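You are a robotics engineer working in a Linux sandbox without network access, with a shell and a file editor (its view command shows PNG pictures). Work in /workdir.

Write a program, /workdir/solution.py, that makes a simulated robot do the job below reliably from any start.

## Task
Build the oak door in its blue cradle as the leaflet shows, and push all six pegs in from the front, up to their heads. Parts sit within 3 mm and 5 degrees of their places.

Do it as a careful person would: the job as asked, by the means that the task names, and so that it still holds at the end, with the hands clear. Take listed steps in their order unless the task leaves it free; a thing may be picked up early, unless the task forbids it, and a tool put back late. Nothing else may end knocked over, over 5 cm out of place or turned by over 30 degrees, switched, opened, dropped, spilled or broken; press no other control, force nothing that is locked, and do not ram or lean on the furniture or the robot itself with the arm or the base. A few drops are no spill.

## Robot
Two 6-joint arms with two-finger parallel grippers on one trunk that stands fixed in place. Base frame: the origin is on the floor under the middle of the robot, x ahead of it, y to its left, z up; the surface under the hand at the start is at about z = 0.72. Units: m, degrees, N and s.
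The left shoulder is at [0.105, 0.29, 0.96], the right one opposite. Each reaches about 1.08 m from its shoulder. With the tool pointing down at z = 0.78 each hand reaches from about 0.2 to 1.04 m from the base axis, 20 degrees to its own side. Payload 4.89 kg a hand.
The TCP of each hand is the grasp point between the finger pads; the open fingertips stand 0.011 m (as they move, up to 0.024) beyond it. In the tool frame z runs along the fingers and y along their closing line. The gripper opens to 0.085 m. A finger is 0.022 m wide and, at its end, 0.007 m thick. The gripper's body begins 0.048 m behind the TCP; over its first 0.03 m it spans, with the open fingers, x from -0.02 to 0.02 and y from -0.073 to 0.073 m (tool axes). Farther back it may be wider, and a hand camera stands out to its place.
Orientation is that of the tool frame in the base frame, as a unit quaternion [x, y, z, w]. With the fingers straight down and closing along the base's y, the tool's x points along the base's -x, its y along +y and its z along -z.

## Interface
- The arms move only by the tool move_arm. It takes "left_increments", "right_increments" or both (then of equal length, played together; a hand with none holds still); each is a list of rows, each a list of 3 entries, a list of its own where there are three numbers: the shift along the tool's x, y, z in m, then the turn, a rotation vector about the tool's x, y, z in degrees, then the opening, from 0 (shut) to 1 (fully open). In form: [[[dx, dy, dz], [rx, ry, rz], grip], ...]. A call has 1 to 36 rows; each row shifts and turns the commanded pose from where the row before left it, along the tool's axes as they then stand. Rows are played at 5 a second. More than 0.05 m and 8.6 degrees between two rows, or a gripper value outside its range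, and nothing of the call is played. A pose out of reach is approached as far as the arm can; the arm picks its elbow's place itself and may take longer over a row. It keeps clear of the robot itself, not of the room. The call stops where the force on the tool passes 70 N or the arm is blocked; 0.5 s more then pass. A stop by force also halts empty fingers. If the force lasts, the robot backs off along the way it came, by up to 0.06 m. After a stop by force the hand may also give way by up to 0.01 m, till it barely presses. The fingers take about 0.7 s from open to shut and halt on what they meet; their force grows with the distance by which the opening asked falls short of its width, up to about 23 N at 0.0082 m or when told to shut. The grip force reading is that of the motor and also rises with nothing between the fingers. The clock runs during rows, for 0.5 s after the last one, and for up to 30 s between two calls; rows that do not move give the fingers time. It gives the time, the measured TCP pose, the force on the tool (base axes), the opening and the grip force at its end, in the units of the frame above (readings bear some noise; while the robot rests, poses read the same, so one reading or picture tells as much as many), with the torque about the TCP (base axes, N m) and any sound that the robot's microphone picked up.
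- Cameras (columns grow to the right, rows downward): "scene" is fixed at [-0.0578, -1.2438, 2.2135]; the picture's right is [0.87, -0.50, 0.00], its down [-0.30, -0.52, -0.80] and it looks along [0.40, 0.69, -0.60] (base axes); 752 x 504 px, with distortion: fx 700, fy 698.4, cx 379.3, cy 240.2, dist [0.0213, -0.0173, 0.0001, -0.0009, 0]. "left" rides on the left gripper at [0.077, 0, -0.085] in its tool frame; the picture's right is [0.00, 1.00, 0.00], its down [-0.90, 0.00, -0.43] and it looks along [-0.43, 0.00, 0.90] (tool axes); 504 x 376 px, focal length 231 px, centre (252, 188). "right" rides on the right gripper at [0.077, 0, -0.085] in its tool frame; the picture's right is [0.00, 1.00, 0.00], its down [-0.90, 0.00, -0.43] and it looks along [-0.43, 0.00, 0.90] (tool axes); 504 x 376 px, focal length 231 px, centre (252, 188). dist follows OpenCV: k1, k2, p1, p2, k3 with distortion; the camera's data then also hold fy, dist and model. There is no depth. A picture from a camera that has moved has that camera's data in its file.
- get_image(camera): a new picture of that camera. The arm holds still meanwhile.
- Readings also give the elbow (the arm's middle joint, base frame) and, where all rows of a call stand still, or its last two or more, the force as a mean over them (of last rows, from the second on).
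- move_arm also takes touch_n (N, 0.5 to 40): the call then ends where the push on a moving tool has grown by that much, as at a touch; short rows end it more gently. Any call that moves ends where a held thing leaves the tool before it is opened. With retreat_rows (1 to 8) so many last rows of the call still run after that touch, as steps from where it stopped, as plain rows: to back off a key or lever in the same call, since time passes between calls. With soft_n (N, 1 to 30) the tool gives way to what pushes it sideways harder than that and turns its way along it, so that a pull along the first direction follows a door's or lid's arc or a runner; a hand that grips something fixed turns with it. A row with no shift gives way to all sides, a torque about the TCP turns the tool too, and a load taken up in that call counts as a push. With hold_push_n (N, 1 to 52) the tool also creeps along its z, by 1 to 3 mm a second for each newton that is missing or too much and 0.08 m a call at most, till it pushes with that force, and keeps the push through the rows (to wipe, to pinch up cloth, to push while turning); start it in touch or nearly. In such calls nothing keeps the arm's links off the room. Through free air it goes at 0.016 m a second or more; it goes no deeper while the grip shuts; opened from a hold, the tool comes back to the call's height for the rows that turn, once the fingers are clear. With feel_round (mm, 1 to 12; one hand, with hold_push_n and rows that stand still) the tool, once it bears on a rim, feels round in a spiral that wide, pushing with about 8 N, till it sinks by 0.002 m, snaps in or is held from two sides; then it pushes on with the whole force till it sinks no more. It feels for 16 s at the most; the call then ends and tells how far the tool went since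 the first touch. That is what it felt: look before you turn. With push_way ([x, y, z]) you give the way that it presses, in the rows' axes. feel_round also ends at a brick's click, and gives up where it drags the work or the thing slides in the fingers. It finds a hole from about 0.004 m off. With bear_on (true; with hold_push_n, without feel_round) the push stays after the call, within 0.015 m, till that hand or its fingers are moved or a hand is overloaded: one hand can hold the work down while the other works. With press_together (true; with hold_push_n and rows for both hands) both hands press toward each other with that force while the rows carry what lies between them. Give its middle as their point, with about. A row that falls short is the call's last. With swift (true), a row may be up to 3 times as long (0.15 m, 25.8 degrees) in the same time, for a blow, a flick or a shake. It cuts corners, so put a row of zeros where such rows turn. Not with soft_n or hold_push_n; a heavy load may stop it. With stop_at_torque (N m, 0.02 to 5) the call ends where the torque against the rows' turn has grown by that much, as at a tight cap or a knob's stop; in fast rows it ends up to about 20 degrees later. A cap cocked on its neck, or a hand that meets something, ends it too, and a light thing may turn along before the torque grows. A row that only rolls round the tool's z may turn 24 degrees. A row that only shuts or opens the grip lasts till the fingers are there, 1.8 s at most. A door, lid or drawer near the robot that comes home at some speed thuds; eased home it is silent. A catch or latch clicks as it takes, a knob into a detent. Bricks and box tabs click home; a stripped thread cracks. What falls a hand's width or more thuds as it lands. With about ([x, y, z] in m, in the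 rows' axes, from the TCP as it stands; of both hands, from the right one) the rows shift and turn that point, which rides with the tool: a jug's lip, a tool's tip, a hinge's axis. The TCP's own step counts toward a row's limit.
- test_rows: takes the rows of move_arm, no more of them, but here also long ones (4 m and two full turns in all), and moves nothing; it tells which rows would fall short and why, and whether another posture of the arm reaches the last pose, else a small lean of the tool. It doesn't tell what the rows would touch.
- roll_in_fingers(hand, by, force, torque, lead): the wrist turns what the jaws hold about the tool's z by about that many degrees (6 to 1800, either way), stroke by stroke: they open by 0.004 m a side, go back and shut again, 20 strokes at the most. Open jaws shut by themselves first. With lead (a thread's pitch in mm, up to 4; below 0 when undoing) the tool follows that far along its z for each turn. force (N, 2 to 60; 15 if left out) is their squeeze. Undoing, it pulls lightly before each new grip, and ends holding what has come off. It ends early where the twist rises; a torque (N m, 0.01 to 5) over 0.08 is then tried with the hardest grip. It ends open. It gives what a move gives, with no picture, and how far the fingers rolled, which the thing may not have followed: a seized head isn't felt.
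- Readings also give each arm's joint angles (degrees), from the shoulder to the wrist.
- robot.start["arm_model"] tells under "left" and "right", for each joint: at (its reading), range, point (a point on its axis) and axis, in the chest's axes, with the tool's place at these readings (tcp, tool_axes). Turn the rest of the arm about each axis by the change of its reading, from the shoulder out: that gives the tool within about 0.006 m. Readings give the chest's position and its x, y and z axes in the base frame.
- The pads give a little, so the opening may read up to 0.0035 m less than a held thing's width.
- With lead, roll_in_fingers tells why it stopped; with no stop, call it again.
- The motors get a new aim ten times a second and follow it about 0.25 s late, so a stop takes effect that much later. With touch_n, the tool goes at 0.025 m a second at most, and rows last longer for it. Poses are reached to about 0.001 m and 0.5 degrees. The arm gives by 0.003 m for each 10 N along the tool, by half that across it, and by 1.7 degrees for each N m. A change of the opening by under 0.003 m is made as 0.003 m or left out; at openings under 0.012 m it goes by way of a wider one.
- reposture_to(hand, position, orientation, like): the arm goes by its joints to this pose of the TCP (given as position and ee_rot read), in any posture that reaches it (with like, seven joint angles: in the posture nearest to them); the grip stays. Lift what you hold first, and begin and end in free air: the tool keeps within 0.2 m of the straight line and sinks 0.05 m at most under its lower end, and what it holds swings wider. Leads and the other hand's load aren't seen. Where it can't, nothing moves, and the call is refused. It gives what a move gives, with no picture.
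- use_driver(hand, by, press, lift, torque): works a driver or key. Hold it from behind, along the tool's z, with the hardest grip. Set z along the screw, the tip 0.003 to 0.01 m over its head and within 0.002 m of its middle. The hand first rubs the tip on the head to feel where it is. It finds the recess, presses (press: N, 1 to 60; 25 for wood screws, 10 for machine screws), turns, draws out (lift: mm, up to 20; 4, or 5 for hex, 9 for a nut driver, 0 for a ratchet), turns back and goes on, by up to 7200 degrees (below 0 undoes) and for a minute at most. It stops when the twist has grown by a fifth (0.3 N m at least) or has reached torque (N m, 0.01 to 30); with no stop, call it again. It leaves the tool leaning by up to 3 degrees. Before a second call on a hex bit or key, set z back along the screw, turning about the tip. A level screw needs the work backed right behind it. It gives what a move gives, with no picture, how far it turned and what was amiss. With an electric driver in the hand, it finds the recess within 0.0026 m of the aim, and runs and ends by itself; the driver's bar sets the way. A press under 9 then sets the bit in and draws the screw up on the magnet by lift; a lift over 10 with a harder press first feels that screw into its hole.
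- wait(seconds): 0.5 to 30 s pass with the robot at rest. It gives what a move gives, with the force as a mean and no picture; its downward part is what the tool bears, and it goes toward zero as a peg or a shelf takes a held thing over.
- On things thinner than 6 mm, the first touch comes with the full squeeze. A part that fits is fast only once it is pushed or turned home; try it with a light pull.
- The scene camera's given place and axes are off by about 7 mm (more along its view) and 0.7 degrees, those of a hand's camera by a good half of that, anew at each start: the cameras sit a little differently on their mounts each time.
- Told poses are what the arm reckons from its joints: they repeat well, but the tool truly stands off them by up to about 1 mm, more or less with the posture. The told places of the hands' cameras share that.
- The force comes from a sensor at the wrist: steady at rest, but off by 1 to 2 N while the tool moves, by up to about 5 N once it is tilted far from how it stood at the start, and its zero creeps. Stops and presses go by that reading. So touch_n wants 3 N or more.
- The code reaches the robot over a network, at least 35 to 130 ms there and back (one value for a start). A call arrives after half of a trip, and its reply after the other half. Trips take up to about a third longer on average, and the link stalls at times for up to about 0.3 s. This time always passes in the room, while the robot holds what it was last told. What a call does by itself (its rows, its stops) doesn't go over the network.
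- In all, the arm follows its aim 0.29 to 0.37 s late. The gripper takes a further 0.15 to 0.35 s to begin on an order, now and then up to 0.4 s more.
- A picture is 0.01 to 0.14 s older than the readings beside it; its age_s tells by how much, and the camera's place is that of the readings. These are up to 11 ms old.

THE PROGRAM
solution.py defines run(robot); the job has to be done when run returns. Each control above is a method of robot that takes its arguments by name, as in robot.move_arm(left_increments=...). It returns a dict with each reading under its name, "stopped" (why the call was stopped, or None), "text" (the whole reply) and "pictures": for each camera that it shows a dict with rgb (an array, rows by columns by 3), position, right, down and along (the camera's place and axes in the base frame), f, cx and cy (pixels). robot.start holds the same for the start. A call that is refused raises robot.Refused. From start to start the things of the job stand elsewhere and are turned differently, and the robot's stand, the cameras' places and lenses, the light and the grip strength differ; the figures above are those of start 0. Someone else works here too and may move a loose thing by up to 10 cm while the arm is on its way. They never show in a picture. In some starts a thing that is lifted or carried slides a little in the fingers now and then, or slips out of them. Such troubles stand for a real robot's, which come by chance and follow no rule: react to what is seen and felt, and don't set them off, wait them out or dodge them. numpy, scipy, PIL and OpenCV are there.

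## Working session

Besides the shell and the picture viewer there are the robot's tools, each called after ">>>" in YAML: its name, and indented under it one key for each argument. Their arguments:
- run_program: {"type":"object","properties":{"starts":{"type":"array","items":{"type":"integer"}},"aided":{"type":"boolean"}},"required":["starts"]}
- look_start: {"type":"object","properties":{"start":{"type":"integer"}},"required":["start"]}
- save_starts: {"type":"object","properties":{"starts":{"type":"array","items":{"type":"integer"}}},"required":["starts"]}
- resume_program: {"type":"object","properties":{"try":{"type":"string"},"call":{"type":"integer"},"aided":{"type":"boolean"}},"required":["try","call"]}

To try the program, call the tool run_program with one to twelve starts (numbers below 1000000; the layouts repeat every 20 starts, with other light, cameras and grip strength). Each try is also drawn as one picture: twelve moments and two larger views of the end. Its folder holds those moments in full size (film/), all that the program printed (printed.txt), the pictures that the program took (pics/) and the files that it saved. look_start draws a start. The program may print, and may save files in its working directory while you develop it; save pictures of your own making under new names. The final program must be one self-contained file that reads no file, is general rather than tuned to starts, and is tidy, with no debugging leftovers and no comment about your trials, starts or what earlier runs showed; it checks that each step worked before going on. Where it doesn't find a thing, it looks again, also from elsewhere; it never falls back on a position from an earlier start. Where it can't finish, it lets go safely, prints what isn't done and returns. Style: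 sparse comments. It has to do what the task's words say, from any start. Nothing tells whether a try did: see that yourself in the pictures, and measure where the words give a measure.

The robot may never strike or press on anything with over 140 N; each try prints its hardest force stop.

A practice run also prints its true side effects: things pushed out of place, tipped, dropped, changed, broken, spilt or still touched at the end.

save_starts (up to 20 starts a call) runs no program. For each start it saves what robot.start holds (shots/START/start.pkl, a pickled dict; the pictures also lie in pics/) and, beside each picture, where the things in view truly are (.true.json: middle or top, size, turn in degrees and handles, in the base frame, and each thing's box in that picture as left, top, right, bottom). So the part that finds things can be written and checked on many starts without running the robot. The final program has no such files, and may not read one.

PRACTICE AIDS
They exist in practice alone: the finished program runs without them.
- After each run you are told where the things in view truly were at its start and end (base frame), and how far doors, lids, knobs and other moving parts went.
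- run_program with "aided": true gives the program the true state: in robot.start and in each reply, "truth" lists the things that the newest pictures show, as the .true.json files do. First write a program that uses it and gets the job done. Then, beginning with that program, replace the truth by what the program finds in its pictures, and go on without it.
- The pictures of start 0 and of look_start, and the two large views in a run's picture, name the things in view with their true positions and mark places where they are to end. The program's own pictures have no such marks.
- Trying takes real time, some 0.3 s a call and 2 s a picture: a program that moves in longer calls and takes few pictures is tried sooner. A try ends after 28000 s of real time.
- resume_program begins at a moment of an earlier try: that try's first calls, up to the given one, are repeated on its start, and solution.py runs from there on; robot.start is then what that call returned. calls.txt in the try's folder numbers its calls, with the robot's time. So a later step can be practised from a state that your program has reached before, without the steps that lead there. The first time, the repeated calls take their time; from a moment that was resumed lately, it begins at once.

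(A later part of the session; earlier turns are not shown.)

```bash
cd /workdir; cat src/a_shapes.py; cat src/d_hand.py
```

```text
"""Builds the oak door in its cradle. Lengths are in mm and angles in degrees."""
import itertools
from collections import namedtuple
from contextlib import suppress
from functools import cached_property, lru_cache

import cv2
import numpy as np
from scipy.linalg import block_diag
from scipy.ndimage import gaussian_filter1d
from scipy.sparse.csgraph import dijkstra
from scipy.spatial import ConvexHull
from scipy.spatial.distance import cdist
from scipy.spatial.transform import Rotation

X, Y, Z = np.eye(3)
inv = np.linalg.inv
norm = np.linalg.norm


class Trouble(Exception):
    """A step did not work out."""


# ---------------------------------------------------------------- geometry

def shift(*v):
    T = np.eye(4)
    T[:3, 3] = np.ravel(v)
    return T


def turn(axis, angle=1.0):
    T = np.eye(4)
    T[:3, :3] = Rotation.from_rotvec(np.multiply(axis, angle), degrees=True).as_matrix()
    return T


def frame(origin, x, y, z):
    T = shift(origin)
    T[:3, :3] = Rotation.from_matrix(np.c_[x, y, z]).as_matrix()
    return T


def twist(v):
    """The pose for a shift and a rotation vector, or for each row of them."""
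    v = np.asarray(v, float)
    T = np.tile(np.eye(4), v.shape[:-1] + (1, 1))
    T[..., :3, :3], T[..., :3, 3] = Rotation.from_rotvec(v[..., 3:], degrees=True).as_matrix(), v[..., :3]
    return T


def untwist(T):
    return np.r_[T[:3, 3], Rotation.from_matrix(T[:3, :3]).as_rotvec(degrees=True)]


def between(A, B, share):
    return A @ twist(untwist(inv(A) @ B) * share)


def apply(T, points):
    return np.asarray(points) @ T[..., :3, :3].swapaxes(-1, -2) + (T[:3, 3] if T.ndim == 2 else T[:, None, :3, 3])


def span(v):
    return (-v, v) if np.isscalar(v) else sorted(v)


def box(x, y, z, chamfer=0):
    lo, hi = np.transpose([span(x), span(y), span(z)])
    signs = np.array(list(itertools.product((-1, 1), repeat=3)))
    cuts = chamfer * (1 - np.eye(3)) if chamfer else [0]
    return np.vstack([(lo + hi) / 2 + signs * ((hi - lo) / 2 - cut) for cut in cuts])


def ring(x, y, z, radius, sides=10):
    a = np.linspace(0, 2 * np.pi, sides + 1)
    radius = radius / np.cos(np.pi / sides)
    return np.c_[np.full(sides + 1, x), y + radius * np.cos(a), z + radius * np.sin(a)]


class Shape:
    """A union of convex solids, with its edges cut into short pieces for fitting to pictures."""

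    def __init__(self, solids, lines=(), bounds=None, piece=8, edged=None, profile=()):
        hulls = [ConvexHull(s) for s in solids]
        planes = [np.unique(h.equations.round(6), axis=0) for h in hulls]
        self.planes = np.array([np.resize(p, (max(map(len, planes)), 4)) for p in planes])
        self.bounds = np.array([[b.min(0), b.max(0)] for b in bounds or solids])
        self.lo, self.hi = self.bounds[:, 0].min(0), self.bounds[:, 1].max(0)
        self.corners = box(*zip(self.lo, self.hi))
        self.crate = np.r_[np.c_[np.eye(3), -self.hi], np.c_[-np.eye(3), self.lo]][None]
        ends = [h.points[np.delete(h.simplices[a], k)]
                for h in hulls[:edged] for a, others in enumerate(h.neighbors) for k, b in enumerate(others)
                if a < b and h.equations[a, :3] @ h.equations[b, :3] < 0.95]
        cut = self.cut([e for e in ends if norm(e[1] - e[0]) > 3.9], piece)
        if len(cut):
            cut = cut[np.unique(cut[:, 0].round(1), axis=0, return_index=True)[1]]
            cut = cut[self.creased(cut[:, 0], cut[:, 1])]
        drawn = self.cut([line[i:i + 2] for line in lines for i in range(len(line) - 1)], piece)
        rings = [ring(x, 0, 0, radius, 16)[1:] for x, radius in profile]
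        turned = self.cut([end for a, b in zip(rings, rings[1:]) for end in zip(a, b)], piece)
        self.points, self.steps = np.concatenate([cut, drawn, turned]).transpose(1, 0, 2)
        # A line along a turned surface shows only where the eye grazes it.
        normals = np.cross(turned[:, 1], np.cross(turned[:, 0], X))
        self.normals = np.r_[np.zeros((len(cut) + len(drawn), 3)), normals / norm(normals, axis=1, keepdims=True)]

    @staticmethod
    def cut(ends, piece):
        out = []
        for a, b in np.array(ends, float):
            n = max(1, round(norm(b - a) / piece))
            out += [(a + (b - a) * (i + 0.5) / n, (b - a) / n) for i in range(n)]
        return np.reshape(out, (-1, 2, 3))

    def creased(self, points, steps):
        u = np.cross(steps, (0.53, 0.31, 0.79))
        v = np.cross(steps, u)
        u, v = (0.3 * w / norm(w, axis=1, keepdims=True) for w in (u, v))
        filled = sum(self.holds(points + np.cos(a) * u + np.sin(a) * v) for a in np.arange(24) * np.pi / 12 + 0.05)
        return (filled < 23) & (abs(filled - 12) > 1)

    @cached_property
    def skin(self):
        """Points spread over the faces of the bounds, and their normals scaled by the area that each stands for."""
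        points, areas = [], []
        for (lo, hi), axis, side in itertools.product(self.bounds, range(3), SIDES):
            counts = np.where(np.eye(3)[axis], 1, np.clip((hi - lo) // 9, 2, 8)).astype(int)
            shares = (np.indices(counts).reshape(3, -1).T + 0.5) / counts
            shares[:, axis] = side > 0
            normal = side * np.eye(3)[axis]
            for point in lo + shares * (hi - lo):
                if not ((self.bounds[:, 0] < point + normal) & (point + normal < self.bounds[:, 1])).all(1).any():
                    points.append(point)
                    areas.append(normal * np.delete((hi - lo) / counts, axis).prod())
        return np.array(points), np.array(areas)

    @cached_property
    def dots(self):
        """Points all through the bounds, close enough together to tell whether something touches them."""
        axes = [[np.linspace(a, b, int((b - a) // 10) + 2) for a, b in zip(lo, hi)] for lo, hi in self.bounds]
        return np.vstack([list(itertools.product(*each)) for each in axes])

    def holds(self, points):
        return ((self.planes[..., :3] @ points.T + self.planes[..., 3:]).max(1) < 1e-3).any(0).astype(int)

    def hides(self, eye, points):
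        hit = np.ones(len(points), bool)
        for planes in (self.crate, self.planes):
            start = (planes[..., :3] @ eye + planes[..., 3] + 0.1)[..., None]
            rate = planes[..., :3] @ (points[hit] - eye).T
            inward = rate < -1e-9
            t = -start / np.where(inward, rate, np.maximum(rate, 1e-9))
            hit[hit] = (np.where(inward, t, 0).max(1).clip(0) < np.where(inward, 1, t).min(1).clip(None, 1)).any(0)
        return hit


class Body:
    def __init__(self, shape, pose):
        self.shape, self.pose = shape, pose

    def corners(self):
        return apply(self.pose, self.shape.corners)


def hidden(eye, points, bodies):
    hit = np.zeros(len(points), bool)
    for body in bodies:
        into = inv(body.pose)
        hit[~hit] = body.shape.hides(apply(into, eye), apply(into, points[~hit]))
    return hit


# ---------------------------------------------------------------- the kit
# In every part's frame x runs through the door, y along it and z up; a peg points along x.

PITCH = 157.5
JOINTS = (PITCH, 0, -PITCH)
SIDES = (-1, 1)
PLATE_FRONT = -44.7


def cradle_shape():
    solids = [box(44.7, 214.7, (0, 11.6))]
    for s in SIDES:
        solids += [box(30, (58 * s, 102 * s), (11.6, 50)), box(20, (181 * s, 200 * s), (8, 68), 3)]
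        solids += [box((11.4 * t, 30 * t), (58 * s, 102 * s), (47, 84), 3) for t in SIDES]
    return Shape(solids)


def stile_shape():
    solids = [box(4.3, 180, (-22.5, -9))]
    for s in SIDES:
        solids += [box((4.3 * s, 11 * s), 180, 22.5), box(4.3, (14.4 * s, (PITCH - 14.4) * s), (-9, 14.5)),
                   box(4.3, ((PITCH + 14.4) * s, 180 * s), (-9, 14.5))]
    return Shape(solids, [ring(11 * s, y, 5.5, 3.9) for s in SIDES for y in JOINTS], [box(11, 180, 22.5)])


def rail_shape(grooves):
    solids = [box(4.3, (-14, 14 if grooves == 2 else 22.5), 65)]
    for s in SIDES:
        solids += [box((4.3 * s, 11 * s), 22.5, 65),
                   np.vstack([box(4, 14, (65 * s, 91 * s)), box(2, 11.2, (91 * s, 95 * s))])]
    holes = [ring(4 * s, 0, 82 * t, 4.5) for s in SIDES for t in SIDES]
    return Shape(solids, holes, [box(11, 22.5, 65), box(4, 14, 95)])


def peg_shape():
    profile = [(-2.5, 3.6), (12.5, 3.6), (19.5, 2.1)]
    shaft = np.vstack([ring(x, 0, 0, radius - 0.3, 8) for x, radius in profile])
    return Shape([box((-19.5, -2.5), 5, 5), shaft], [ring(19.5, 0, 0, 2, 6)], piece=4, edged=1, profile=profile)


CRADLE = cradle_shape()
STILE = stile_shape()
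END_RAIL = rail_shape(1)
CENTRE_RAIL = rail_shape(2)
PANEL = Shape([box(3.8, 63, 72.5, 2.2), box(7, 41, 52.5, 3.1)])
PEG = peg_shape()
PEG_HEAD = Shape([box((-19.5, -2.5), 5, 5)], piece=5)
PLATE = Shape([box(45, 215, (0, 14))])

# What holds a part before it is picked, in that part's frame.
RAIL_RACK = Shape([box((4.5 * s, 20 * s), 38, (-103, -65)) for s in SIDES], edged=0)
PANEL_RACK = Shape([box((4.5 * s, 14 * s), 72, (-78, -55)) for s in SIDES], edged=0)
PEG_BLOCK = Shape([box((-2.5, 22), 20, (-33, 12))], edged=0)

TABLE = Shape([box(900, 900, (-100, 0))], edged=0)
LEAFLET = Shape([box((x, 500), (-900, 60), (0, z)) for x, z in ((85, 80), (110, 160), (145, 290))], edged=0)
UNSEEN = Shape([box(900, 900, (0, 215))], edged=0)

QUARTER_TURNS = twist(np.c_[np.zeros((24, 3)), Rotation.create_group("O").as_rotvec(degrees=True)])
HALF_TURNS = [turn(axis, 180) for axis in (X, Y, Z)]
SYMMETRY = {STILE: [np.eye(4), HALF_TURNS[2]], END_RAIL: [np.eye(4), HALF_TURNS[1]],
            CENTRE_RAIL: [np.eye(4)] + HALF_TURNS, PANEL: [np.eye(4)] + HALF_TURNS,
            PEG: [turn(X, a) for a in (0, 90, 180, 270)]}

# The mouths of holes and grooves, each with the way from its middle to its rim.
GROOVES = [[((0, 22.5 * s, z), 7.6 * X) for z in range(-50, 51, 20)] for s in SIDES]
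HOLLOWS = {END_RAIL: GROOVES[0], CENTRE_RAIL: GROOVES[0] + GROOVES[1],
           STILE: [((11 * s, y, 5.5), 9 * Y) for s in SIDES for y in JOINTS]
           + [((0, y, 22.5), 7.6 * X) for y in range(-150, 151, 60)]}


# ---------------------------------------------------------------- moving a hand

STANDOFF = 45
NOWHERE = shift(-2000 * Z)


class Hand:
    def __init__(self, robot, side):
        self.robot, self.side = robot, side
        start = robot.start
        self.chain = Chain(side, 1000 * np.add(start["chest position"], start["arm_model"][side]["point"][0]))
        self.read(start)
        self.aim, self.opening = self.pose, OPEN
        self.mount = Body(None, inv(self.pose) @ camera_pose(start["pictures"][side]))
        self.rest = shift(self.chain.base + (320, 20 * self.chain.mirror[1], 150)) @ HALF_TURNS[1]
        self.parked = self.spheres([self.chain.joints(self.rest)])
        self.other = self.load = self.hold = None
        self.claim, self.brink = [], 0

    def read(self, reply):
        def get(name):
            return np.array(reply[f"{self.side}_{name}"], float)

        self.pose = shift(1000 * get("position"))
        self.pose[:3, :3] = Rotation.from_quat(get("ee_rot")).as_matrix()
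        self.force, self.width = get("contact_force"), 1000 * float(get("gripper_width"))
        self.angles = np.delete(get("joint angles"), 2)

    def look(self, picture=None):
        picture = picture or self.robot.get_image(camera=self.side)["pictures"][self.side]
        return View(picture, self.mount, [Body(hand_shape(round(h.width)), h.pose) for h in (self, self.other)])

    def viewpoint(self, point, heading, dip, distance):
        """The tool pose from which a point shows well clear of the fingers."""
        sight = shift(point) @ turn(Z, heading) @ turn(Y, dip) @ shift(-distance * X)
        return sight @ turn(Y, -16) @ frame(0 * X, Y, Z, X) @ inv(self.mount.pose)

    def play(self, poses, **options):
        """Sends a row for each pose; gives the reason if the robot stopped short."""
        steps = [untwist(inv(a) @ b) for a, b in zip([self.aim] + poses, poses)]
        rows = [[(s[:3] / 1000).tolist(), s[3:].tolist(), self.opening / OPEN] for s in steps]
        for i in range(0, len(rows), 36):
            reply = self.robot.move_arm(**{f"{self.side}_increments": rows[i:i + 36]}, **options)
            self.read(reply)
            self.other.read(reply)
            stopped, barred = reply["stopped"], any("out of reach" in key for key in reply)
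            if stopped or barred:
                break
        self.aim = self.pose if stopped or barred else poses[-1]
        for hand in (self, self.other):
            hand.mind_load(stopped or "")
        if barred and not stopped:
            raise Trouble(f"the {self.side} arm fell short")
        return stopped

    def mind_load(self, report):
        if self.load:
            self.load.pose = self.pose @ self.hold
            if self.width < 4 or f"{self.side} hand" in report and "left the tool" in report:
                self.load.pose, self.load = NOWHERE, None
                raise Trouble("the part slipped out of the fingers")

    def follow(self, path, pace, **options):
        """Moves along closely spaced poses at up to pace mm a row, easing in and out."""
        steps = np.array([untwist(inv(a) @ b) for a, b in zip(path, path[1:])])
        rows = np.r_[0, np.cumsum(np.maximum(norm(steps[:, :3], axis=1) / pace, norm(steps[:, 3:], axis=1) / 7))]
        count = int(np.ceil(rows[-1] + 1.01))
        speed = np.r_[0.5, np.ones(count - 2), 0.5]
        marks = np.interp(np.cumsum(speed) / speed.sum() * rows[-1], rows, np.arange(len(path)))
        at = np.minimum(marks.astype(int), len(path) - 2)
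        return self.play([between(path[i], path[i + 1], m - i) for i, m in zip(at, marks)] + path[-1:], **options)

    def slide(self, goal, pace=12, **options):
        if any(self.chain.joints(between(self.aim, goal, t)) is None for t in (0.5, 1)):
            raise Trouble(f"the {self.side} hand can't reach that far")
        return self.follow([self.aim, goal], pace, **options)

    def settle(self, goal, back, tolerance):
        """Brings the load to a pose, backing off to come again where the joints stick."""
        aim = goal
        for tries_left in (2, 1, 0):
            stopped = self.slide(aim, 3, touch_n=6)
            error = apply(goal @ self.hold, self.load.shape.corners) - self.load.corners()
            if stopped or not tries_left or norm(np.cross(error, back), axis=1).max() < norm(back) * tolerance:
                return
            aim = between(aim, goal @ inv(self.pose) @ aim, 0.8)
            self.slide(shift(back) @ aim, 4)

    def set_opening(self, width):
        self.opening = float(np.clip(width, 0, OPEN))
        return self.play([self.aim] * 4)

    def back_off(self):
        self.slide(self.aim @ shift(-STANDOFF * Z), 10)

    def spheres(self, qs, width=None, load=None):
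        balls = hand_balls(round(width or max(self.width, self.opening)))[0]
        return self.chain.balls(qs, balls if load is None else np.r_[balls, load])

    def rooms(self, qs, bodies, load=None, berth=10):
        """For each posture, the clearance of the arm, its hand and its load from some bodies and the other arm."""
        own, other = self.spheres(qs, load=load), self.other
        apart = gaps(own, other.spheres([other.angles] + other.claim)) - berth
        return np.minimum(distances(*own, bodies), apart).reshape(len(qs), -1).min(1)

    def route(self, goal, bodies):
        """The legs of a free way to a pose, each as tool poses with the pace between them, or None."""
        q = self.chain.joints(goal)
        load = carried_balls(self.load.shape, self.hold) if self.load else None
        bodies = [b for b in bodies if b is not self.load]
        brink = min(self.brink, self.pose[0, 3] - 30, goal[0, 3] - 30) if self.load else -np.inf

        def rooms(qs):
            return np.minimum(self.rooms(qs, bodies, load), self.chain.forward(qs)[0][:, 0, 3] - brink)

        nodes = q is not None and find_path(self.chain, self.angles, q, rooms)
        if not nodes:
            return None
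        lines = [joint_line(a, b, 1.5)[1:] for a, b in zip(nodes, nodes[1:])]
        return [(list(self.chain.forward(line)[0]), np.clip(2 * rooms(line), 8, 25 if self.load else 40))
                for line in lines if len(line)]

    def travel(self, route):
        for path, paces in route:
            stopped = self.follow([self.aim] + path, paces)
            if stopped:
                raise Trouble(f"the {self.side} hand was stopped: {stopped}")
            # The rows are relative, so the robot's aim drifts away from the one kept here.
            self.aim = between(self.aim, self.pose, 0.75)
```

```bash
cd /workdir; cat src/f_steps.py; cat dev/wrap.py; cat dev/dev.sh dev/mk.sh dev/sum2.sh dev/ed.py
```

```text
# ---------------------------------------------------------------- grips and steps

Grip = namedtuple("Grip", "cost hold width")
Plan = namedtuple("Plan", "cost hand hold width")
UPRIGHT, WIDE = np.eye(4), 80
MARGIN = {STILE: 9, END_RAIL: 8, CENTRE_RAIL: 8, PANEL: 7, PEG: 6}


def grip(cost, axis, point, approach, flip, width, depth):
    """Fingers that close along the axis and reach past the point by depth; hold is the part in the tool frame."""
    tcp = point - approach * (fingertip(width) - depth)
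    return Grip(cost, inv(frame(tcp, np.cross(axis * flip, approach), axis * flip, approach)), width)


def from_above(axis, lean):
    return apply(turn(axis, lean), -Z)


def grips_through(cost, height, width, depth):
    return [grip(cost + abs(lean) / 20, X, height * Z, from_above(X, lean), flip, width, depth)
            for lean in (0, -12, 12, -24, 24, -35, 35, -45, 45) for flip in SIDES]


def peg_grip(cost, lean, corner):
    """The leading corner of the pads lies at a point of the head, and the camera sees the tip beyond it."""
    return Grip(cost, shift(-11 * X) @ grip(cost, Y, corner, from_above(Y, lean), 1, 10, 0).hold, 10)


def grips_round(axis, width, points, depth=3, cost=0):
    across = np.roll(axis, 1)
    return [grip(cost + norm(point) / 60, axis, np.array(point), apply(turn(axis, angle), across), flip, width, depth)
            for point in points for angle in range(0, 360, 15) for flip in SIDES]


def grips_under_rim():
    """Grips that come in at a slant, with one finger under a panel's overhanging rim."""
    options = []
    for y, z, angle in itertools.product((-55, -28, 0, 28, 55), (-64, -32, 0, 32, 64), range(0, 360, 30)):
        inward = apply(turn(X, angle), Y)
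        if (abs((0, y, z) - 10.5 * inward) > PANEL.hi).any():
            for slant, flip in itertools.product((-35, -25, -15, 15, 25, 35), SIDES):
                axis, approach = apply(turn(np.cross(X, inward), slant), [X, inward])
                options.append(grip(2 + abs(slant) / 10, axis, np.array((0, y, z)), approach, flip, 13, 7))
    return options


def grips_on_lying_peg(cost, skew, width, point, most):
    """The pads end just above what the peg lies on, whichever side of it is up; they close askew of its y."""
    axis, options = apply(turn(Z, skew), Y), []
    for lean, side, flip in itertools.product((0, 10, 20, 30, 45, 60, 72), SIDES, SIDES):
        approach = from_above(axis, side * lean)
        ahead = 11 * approach * (1, 1, 0)
        hold = grip(0, axis, point + ahead + (norm(ahead) - 3) * Z, approach, flip, width, 0).hold
        options += [Grip(cost + lean / 20, hold @ same, width) for same in SYMMETRY[PEG] if lean <= most]
    return options


def roomy(shape, grips):
    """The grips that keep the palm and knuckles off the part."""
    def room(option):
        balls, fingers = hand_balls(round(option.width))
        return clearance(balls[fingers:, :3], balls[fingers:, 3], [Body(shape, option.hold)])

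    return [option for option in grips if room(option) > 3]


RAIL_GRIPS = grips_through(3, 48, 22, 14) + [
    grip(abs(lean + 30) / 20 + (flip < 0) + (height > 50) / 2, Y, height * Z, from_above(Y, lean), flip, 45, 14)
    for lean in range(-70, 31, 10) for flip in SIDES for height in (46, 54)]
PEG_GRIPS = [peg_grip(abs(lean + 26) / 5, lean, -6.5 * X) for lean in (-22, -26, -31, -36)]
PEG_GRIPS += [peg_grip(5, lean, (-4.5, 0, height)) for lean, height in ((-22, 4.4), (-26, 5.8))]

# Grips with which a part goes to its seat, for a part that faces as the door does.
GRIPS = {shape: roomy(shape, grips) for shape, grips in (
    (STILE, grips_through(0, 7, 22, 14)), (END_RAIL, RAIL_GRIPS), (CENTRE_RAIL, RAIL_GRIPS), (PEG, PEG_GRIPS),
    (PANEL, grips_through(0, 28, 14, 11) + grips_through(0.3, 40, 14, 11) + grips_through(1.5, 63, 7.6, 8)))}


@lru_cache(None)
def any_grips(shape):
    """Grips that only have to lift a part, however it lies."""
    if shape is STILE:
        points = [y * Y for y in (0, -25, 25, -45, 45, -70, 70)]
        shallow = [(0, y, z) for y in (0, -60, 60, -110, 110) for z in (-14, 14)]
        return roomy(shape, grips_round(X, 22, points) + grips_round(Z, 45, points) + grips_round(X, 22, shallow, cost=2))
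    if shape is PANEL:
        points = [(0, 0, z) for z in (-30, 30)] + [(0, y, z) for y in (-22, 22) for z in (-30, 0, 30)]
        rim = [(0, y, z) for y in (-52, 0, 52) for z in (-62, 0, 62) if y or z]
        return roomy(shape, grips_round(X, 14, points, 6) + grips_round(X, 7.6, rim, 6) + grips_under_rim())
    if shape is PEG:
        ways = [(abs(skew) / 7, skew, 10 + abs(skew) / 5, x * X, 90) for skew in range(-40, 41, 20) for x in (-11, -6)]
        ways += [(4 + abs(skew) / 7, 90 + skew, 39, (abs(skew) / 3, y, 0), 10 if y else 90)
                 for skew in (0, -15, 15) for y in (0, -6, 6)]
        standing = grips_round(Y, 10, [-11 * X], 2, 4) + grips_round(Z, 10, [-11 * X], 2, 4)
        return sum((grips_on_lying_peg(*way) for way in ways), standing)
    points, tenons = [z * Z for z in (0, -25, 25, -50, 50)], [z * Z for z in (-80, 80)]
    shallow = [(0, y, z) for y in (-14, 14) for z in (0, -50, 50)]
    return roomy(shape, grips_round(X, 22, points) + grips_round(Y, 45, points) + grips_round(X, 22, shallow, cost=2)
                 + grips_round(X, 8, tenons) + grips_round(Y, 28, tenons))


def squared(hold, width):
    """The pads turn a part square and centre it between them."""
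    axis = hold[:3, abs(hold[1, :3]).argmax()]
    pads = shift((fingertip(width) - 7) * Z)
    tilt = Rotation.align_vectors([Y], [axis * np.sign(axis[1])])[0].as_rotvec(degrees=True)
    hold = pads @ turn(tilt) @ inv(pads) @ hold
    return shift(-hold[1, 3] * Y) @ hold


def opening_for(shape, width):
    return min(OPEN, width + 2 * MARGIN[shape])


def pad_at(lean, depth, width):
    """The tool leaning back from a point that lies on its lower pad, by depth short of the tip."""
    approach = from_above(Y, -lean)
    closing = np.cross(approach, Y)
    return inv(grip(0, closing, closing * width / 2, approach, 1, width, depth).hold)


def tipping_arc(length):
    """Tool poses that swing a lying panel up about its far edge, and the panel's lie once they close on it."""
    rises = np.linspace(0, 35, 15)
    arc = [shift(apply(turn(Y, rise), (2 - length) * X)) @ pad_at(lean, 2.5, WIDE)
           for rise, lean in zip(rises, np.interp(rises, (0, 20, 35), (18, 22, 30)))]
    grasp = shift(apply(turn(Y, 55), (42 - length) * X - 7 * Z)) @ pad_at(35, 0, 14)
    return arc + [grasp], turn(Y, 55) @ shift(-length / 2 * X)


class Step:
    """The way runs from where the part is lined up by eye to just before it meets its hosts.

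    Sway is how far the hosts give before they bear.
    """

    def __init__(self, name, shape, place, way, hosts=(), facing=UPRIGHT, sway=0):
        self.name, self.shape, self.way, self.hosts, self.facing, self.sway = name, shape, way, hosts, facing, sway
        self.pose, self.out = shift(place) @ facing, way[-1] / norm(way[-1])


def leaflet():
    """The leaflet's stages; the steps within one may be taken in any order."""
    lower = Step("lower stile", STILE, 72.5 * Z, [60 * Z, 41 * Z])
    rails = [Step(f"{name} rail", shape, y * Y + 160 * Z, [53 * Z, 35 * Z], [lower], facing)
             for name, shape, y, facing in zip(("left", "centre", "right"), (END_RAIL, CENTRE_RAIL, END_RAIL), JOINTS,
                                               (UPRIGHT, UPRIGHT, HALF_TURNS[2]))]
    panels = [Step(f"{name} panel", PANEL, y * Y + 159.5 * Z, [147 * Z - 32 * X, 145 * Z - 14 * X, 144 * Z], hosts)
              for name, y, hosts in (("left", PITCH / 2, rails[:2]), ("right", -PITCH / 2, rails[1:]))]
    upper = Step("upper stile", STILE, 247.5 * Z, [55 * Z, 35 * Z], rails, HALF_TURNS[1])
    pegs = [[Step(f"{row} {name} peg", PEG, y * Y + z * Z - 8.5 * X, [-38 * X, -26 * X], [host], sway=sway)
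             for name, y in zip(("left", "centre", "right"), JOINTS)]
            for row, z, host, sway in (("lower", 78, lower, 0), ("upper", 242, upper, 10))]
    return [[lower], [rails[0], rails[2], rails[1]], panels, [upper], *pegs]


STAGES = leaflet()
STEPS = sum(STAGES, [])

# Kinds of part as they are laid out: count, variants (shape, resting pose), yaws, search reach.
STOCK = [
    (2, [(STILE, shift(22.5 * Z) @ HALF_TURNS[1]), (STILE, shift(22.5 * Z))], np.arange(-90, 90, 2), 8),
    (3, [(END_RAIL, shift(103 * Z)), (END_RAIL, shift(103 * Z) @ HALF_TURNS[2])], [0], 20),
    (6, [(PEG_HEAD, shift(33 * Z) @ turn(Y, -4))], [0], 8),
    (2, [(PANEL, shift(78.5 * Z))], [0], 24)]
RACKS = {END_RAIL: RAIL_RACK, CENTRE_RAIL: RAIL_RACK, PANEL: PANEL_RACK, PEG: PEG_BLOCK}

# Each hand's views of the table: the point looked at, heading, dip and distance.
SIGHTS = [[((-70, 230, 60), -75, 45, 380), ((-90, 130, 40), -35, 55, 400),
           ((-80, 0, 30), 0, 68, 390), ((-70, -60, 30), 30, 52, 420)],
          [((-70, -300, 50), 75, 45, 380), ((-90, -200, 30), 40, 55, 400),
           ((-90, -280, 30), 0, 60, 360), ((-70, -90, 30), 5, 52, 430)]]
WIDER = [[((40, 200, 30), -50, 72, 430), ((-120, 400, 30), -10, 70, 420)],
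         [((30, -120, 30), 35, 75, 450), ((-90, -440, 30), -5, 70, 420)]]
NUDGES = sorted(itertools.product((0, -12, 12, -24, 24, -40, 40), (0, -8, 8, -16, 18), (0, 40, 90, 150, 210)),
                key=lambda n: abs(n[0]) / 14 + abs(n[1]) / 8 + n[2] / 60)


# ======== development logging
import pickle, traceback, time, os
np.set_printoptions(suppress=True, linewidth=220, precision=2)
_log = open("log.txt", "w"); _n = {"calls": 0, "fit": 0, "job": None, "t0": time.time()}
NM = {STILE: "stile", END_RAIL: "end", CENTRE_RAIL: "centre", PANEL: "panel", PEG: "peg", CRADLE: "cradle"}
def log(*a): print(*a, file=_log, flush=True)
def rel(T):
    return untwist(inv(_n["job"].cradle.pose) @ T)
class Spy:
    def __init__(s, r): s.r = r; s.start = r.start; s.Refused = r.Refused
    def __getattr__(s, k):
        def f(**kw):
            _n["calls"] += 1; rep = getattr(s.r, k)(**kw); _n["rep"] = rep
            if "truth" in rep and k == "get_image": _n["truth"] = rep["truth"]
            return rep
        return f
_play = Hand.play
def play(self, poses, **o):
    try: st = _play(self, poses, **o)
    except Trouble: log("   #%d lost at" % _n["calls"], rel(self.pose)[:3].round(0), _n["rep"]["stopped"], "of", len(poses), "thud" * ("thud" in _n["rep"]["text"])); raise
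    rep = _n["rep"]
    snd = [l for l in rep["text"].split("\n") if any(w in l.lower() for w in ("sound", "heard", "click", "thud"))]
    log("   #%d t%.0f %s n%d" % (_n["calls"], rep["clock"], self.side[0], len(poses)), "at", rel(self.pose)[:3].round(1), "err", (self.pose - poses[-1])[:3, 3].round(1),
        "%.1f°" % norm(untwist(inv(self.pose) @ poses[-1])[3:]), "F", self.force.round(1), "w%.1f" % self.width, o or "", (st or "")[:90], *snd)
    return st
Hand.play = play
def overlay(view, bodies, scene, sc=2):
    im = cv2.resize(view.image.astype(np.uint8)[:, :, ::-1], None, fx=sc, fy=sc, interpolation=cv2.INTER_CUBIC)
    for i, b in enumerate(bodies):
        P, D = view.outline(b, scene)
        a, c = [(view.project(P + q * .25 * D) + .5) * sc - .5 for q in (-1, 1)]
        for p, q in zip(a, c): cv2.line(im, tuple((p * 16).astype(int)), tuple((q * 16).astype(int)), (0, 255, 0) if i == 0 else (255, 255, 0), 1, cv2.LINE_AA, 4)
    return cv2.rotate(im, cv2.ROTATE_180)
SHAPES = {v: k for k, v in list(globals().items()) if isinstance(v, Shape)}
def pack(views, bodies):
    return dict(views=[dict(rgb=v.image.astype(np.uint8), f=v.focal, c=v.centre, side=int(v.mount is _n["job"].hands[1].mount), mount=v.mount.pose, hands=[b.pose for b in v.hands], w=v.widths) for v in views],
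                bodies=[(SHAPES.get(b.shape), b.pose) for b in bodies])
_look = Hand.look
def look(self, *a):
    v = _look(self, *a); v.widths = [round(h.width) for h in (self, self.other)]; return v
Hand.look = look
_fit = fit
def fit(views, loose, scene, anchors=(), *a, **kw):
    job = _n["job"]
    if not job.seen or _n.get("quiet") or len(views) > 3: return _fit(views, loose, scene, anchors, *a, **kw)
    _n["fit"] += 1; before = {b: b.pose for b in list(loose) + [v.hand for v in views]}
    everything = list(dict.fromkeys(list(loose) + list(anchors) + scene)); data = pack(views, everything); data.update(n=len(loose), anchors=len(anchors), sig=list(loose.values()))
    pickle.dump(data, open("fit%03d.pkl" % _n["fit"], "wb"))
    out = _fit(views, loose, scene, anchors, *a, **kw)
    for b in loose:
        if b.shape and b is list(loose)[0]: log("  fit%03d" % _n["fit"], NM.get(b.shape), rel(b.pose).round(1), "moved", np.r_[(b.pose - before[b])[:3, 3], untwist(inv(before[b]) @ b.pose)[3:]].round(1), "sup", np.round([support([v], b, scene) for v in views], 2).tolist())
    if 0: log("         views moved", *[np.r_[(v.hand.pose - before[v.hand])[:3, 3], untwist(inv(before[v.hand]) @ v.hand.pose)[3:]].round(2) for v in views])
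    for i, v in enumerate(views): cv2.imwrite("fit%03d_%d.jpg" % (_n["fit"], i), overlay(v, [b for b in list(loose) + list(anchors) if b.shape], list(loose)[:1] + scene))
    return out
_pick = Job.pick
def pick(self, part, plan):
    G = part.pose @ inv(plan.hold)
    log("== pick", NM[part.shape], plan.hand.side, "giver" * bool(plan.hand.other.load), "cost %.1f w%.0f z" % (plan.cost, plan.width), G[:3, 2], "cam", G[:3, 0], "real %.0fs" % (time.time() - _n["t0"]))
    return _pick(self, part, plan)
Job.pick = pick
_place = Job.place
def place(self, hand, step):
    G = self.goal(step) @ inv(hand.hold); log("== place", step.name, hand.side, "z", G[:3, 2], "cam", G[:3, 0]); return _place(self, hand, step)
Job.place = place
_fif = Job.find_in_fingers
def fif(self, hand, views):
    b = hand.load.pose; pads = hand.pose @ shift((fingertip(hand.width) - 8) * Z); out = _fif(self, hand, views)
    log("  slid", untwist(inv(pads) @ hand.load.pose @ inv(b) @ pads)[[0, 2, 4]].round(1), "views", len(views)); return out
Job.find_in_fingers = fif
_insert = Job.insert
def insert(self, hand, step, aside):
    ok = _insert(self, hand, step, aside); log("  INSERT", step.name, "ok" if ok else "MISS", "goal", rel(self.goal(step))[:3].round(1), "part", rel(hand.load.pose)[:3].round(1)); return ok
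Job.insert = insert
_check = Job.check
def check(self, step, part, views):
    _check(self, step, part, views); log("  CHECK", step.name, "ok" if step in self.placed else "BAD", untwist(inv(self.goal(step)) @ part.pose).round(1))
Job.check = check
def dump_state(job, name):
    st = dict(cradle=job.cradle.pose.tolist(), loose=[(SHAPES[b.shape], b.pose.tolist()) for b in job.loose], racks=[(SHAPES[b.shape], b.pose.tolist()) for b in job.racks],
              placed={s.name: b.pose.tolist() for s, b in job.placed.items()}, call=_n["calls"],
              hands=[dict(mount=h.mount.pose.tolist(), aim=h.aim.tolist(), opening=h.opening, brink=h.brink, load=job.loose.index(h.load) if h.load else None, hold=None if h.hold is None else h.hold.tolist()) for h in job.hands])
    pickle.dump(st, open(name, "wb"))
_advance = Job.advance
def advance(self, step):
    dump_state(self, "state%03d.pkl" % _n["calls"]); return _advance(self, step)
Job.advance = advance
_tour = Job.tour
def tour(self, *a):
    dump_state(self, "state%03d.pkl" % _n["calls"]) if self.loose else None
    v = _tour(self, *a); _n["tours"] = _n.get("tours", 0) + 1; d = pack(v, self.scene()); d["truth"] = _n.get("truth"); pickle.dump(d, open("tour%d.pkl" % _n["tours"], "wb")); return v
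Job.tour = tour
_hfind = Hunt.find
def hfind(self, part, known):
    ok = _hfind(self, part, known); log("  HUNT", NM[part.shape], ok, "tour", _n["tours"], rel(part.pose)[:3].round(0), "up", part.pose[2, :3], "sup %.2f agree %.2f" % (support(self.views, part, known)[0], self.agreement(part.shape, part.pose[None])[0])); return ok
Hunt.find = hfind
def note(name):
    f = getattr(Job, name)
    def g(self, *a, **k):
        log("== " + name, "real %.0fs" % (time.time() - _n["t0"])); out = f(self, *a, **k)
        if out is not None: log("  ", name, "->", out)
        return out
    setattr(Job, name, g)
for name in ("hand_over", "set_down", "take_stock", "looks_seated", "rake", "tip_up", "free_up", "inspect"):
    if hasattr(Job, name): note(name)
DROPS = {} #DROPS
_travel = Hand.travel
def travel(self, route):
    job = _n["job"]; steps = job.due(); key = steps[0].name if steps else None
    if self.load and key in DROPS and key not in _n and route:
        if _n["rng"].random() < DROPS[key]:
            _n[key] = 1
            path = [self.aim] + sum((p for p, _ in route), []); end = path[-1]; k = int(_n["rng"].integers(max(1, len(path) // 5), len(path)))
            self.follow(path[:k + 1], 25); log("  DROP", key, "from", rel(self.load.pose)[:3].round(0))
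            part, self.load = self.load, None; self.opening = self.width + 8
            self.follow(path[k:k + 6] + path[min(k + 5, len(path) - 1):][:1], 12); self.play([self.aim] * 5); self.opening = 0; self.play([self.aim] * 4)
            self.load = part; self.mind_load(""); self.load.pose = self.pose @ self.hold
            return self.travel(self.route(end, job.obstacles()))
    return _travel(self, route)
Hand.travel = travel
_init = Job.__init__
def init(self, robot): _n["job"] = self; _n["rng"] = np.random.default_rng(int(robot.start["pictures"]["left"]["rgb"].sum())); _init(self, robot)
Job.__init__ = init
_trouble = Trouble.__init__
def trouble(self, *a): log("!! TROUBLE", *a); Exception.__init__(self, *a)
Trouble.__init__ = trouble
_run = run
def run(robot):
    try: _run(Spy(robot))
    except Exception: log(traceback.format_exc()); print(traceback.format_exc()[-300:])
    log("done real %.0fs" % (time.time() - _n["t0"]))
cd /workdir; sh dev/mk.sh; cat /tmp/lib.py dev/wrap.py | sed "s/^DROPS = {} #DROPS/DROPS = ${1:-dict()}/" > solution.py; python3 -c "exec(open('/tmp/lib.py').read())"
cd /workdir; cat src/[a-z]_*.py > /tmp/lib.py
#!/bin/bash
# one compact line per event
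for d in "$@"; do echo "## $d $(tail -1 $d/log.txt)"; grep -v "^    [a-z_~^]" $d/log.txt | sed 's/\[ */[/g; s/  */ /g; s/\. / /g; s/\.\]/]/g' | awk '
/DROP/{printf "\n %s", $0; ev=1; next} /lost at/{printf "\n NATURAL%s", $0; ev=1; next}
/HUNT/{k=$2 $3 $6 $7 $8; if (k!=last) printf " |H %s %s%s %s %s", $2, ($3=="True"?"":"NO"), $6, $7, $8; last=k; next}
/^== pick/{ if ($5=="giver") printf " |ho"; else if (ev) printf " |pick %s %s c%s %s", $3, substr($4,1,1), $6, $7; next}
/TROUBLE/{ if ($0!~/slipped/) {sub(/!! TROUBLE /,""); printf " |!!%s", substr($0,1,28)}; next}
/^== (set_down|rake|tip_up)/{printf " |%s", $2; next} /MISS/{printf " |MISS"; next} /BAD/{printf " |BAD"; next} /Error|Refused/{printf " |%s", $0; next} /seated -> False/{printf " |unseated"; next}
/stopped in row.*(block|passed)/{printf " |BLOCK"; next}
/CHECK.* ok/{n++; ev=0} END{print "\n  placed",n}' | cut -c1-420 | grep -v "^$"; done
def sub(path,a,b,n=1):
    s=open(path).read(); assert s.count(a)>=1,(path,a); open(path,'w').write(s.replace(a,b) if n==0 else s.replace(a,b,n))
def cut(path,a,b,new):
    s=open(path).read(); i=s.index(a); j=len(s) if b is None else s.index(b,i); open(path,'w').write(s[:i]+new+s[j:])
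A,B,C,D,E,F,G,H=['/workdir/src/'+n for n in 'a_shapes.py b_arm.py c_vision.py d_hand.py e_find.py f_steps.py g_bench.py h_job.py'.split()]
```

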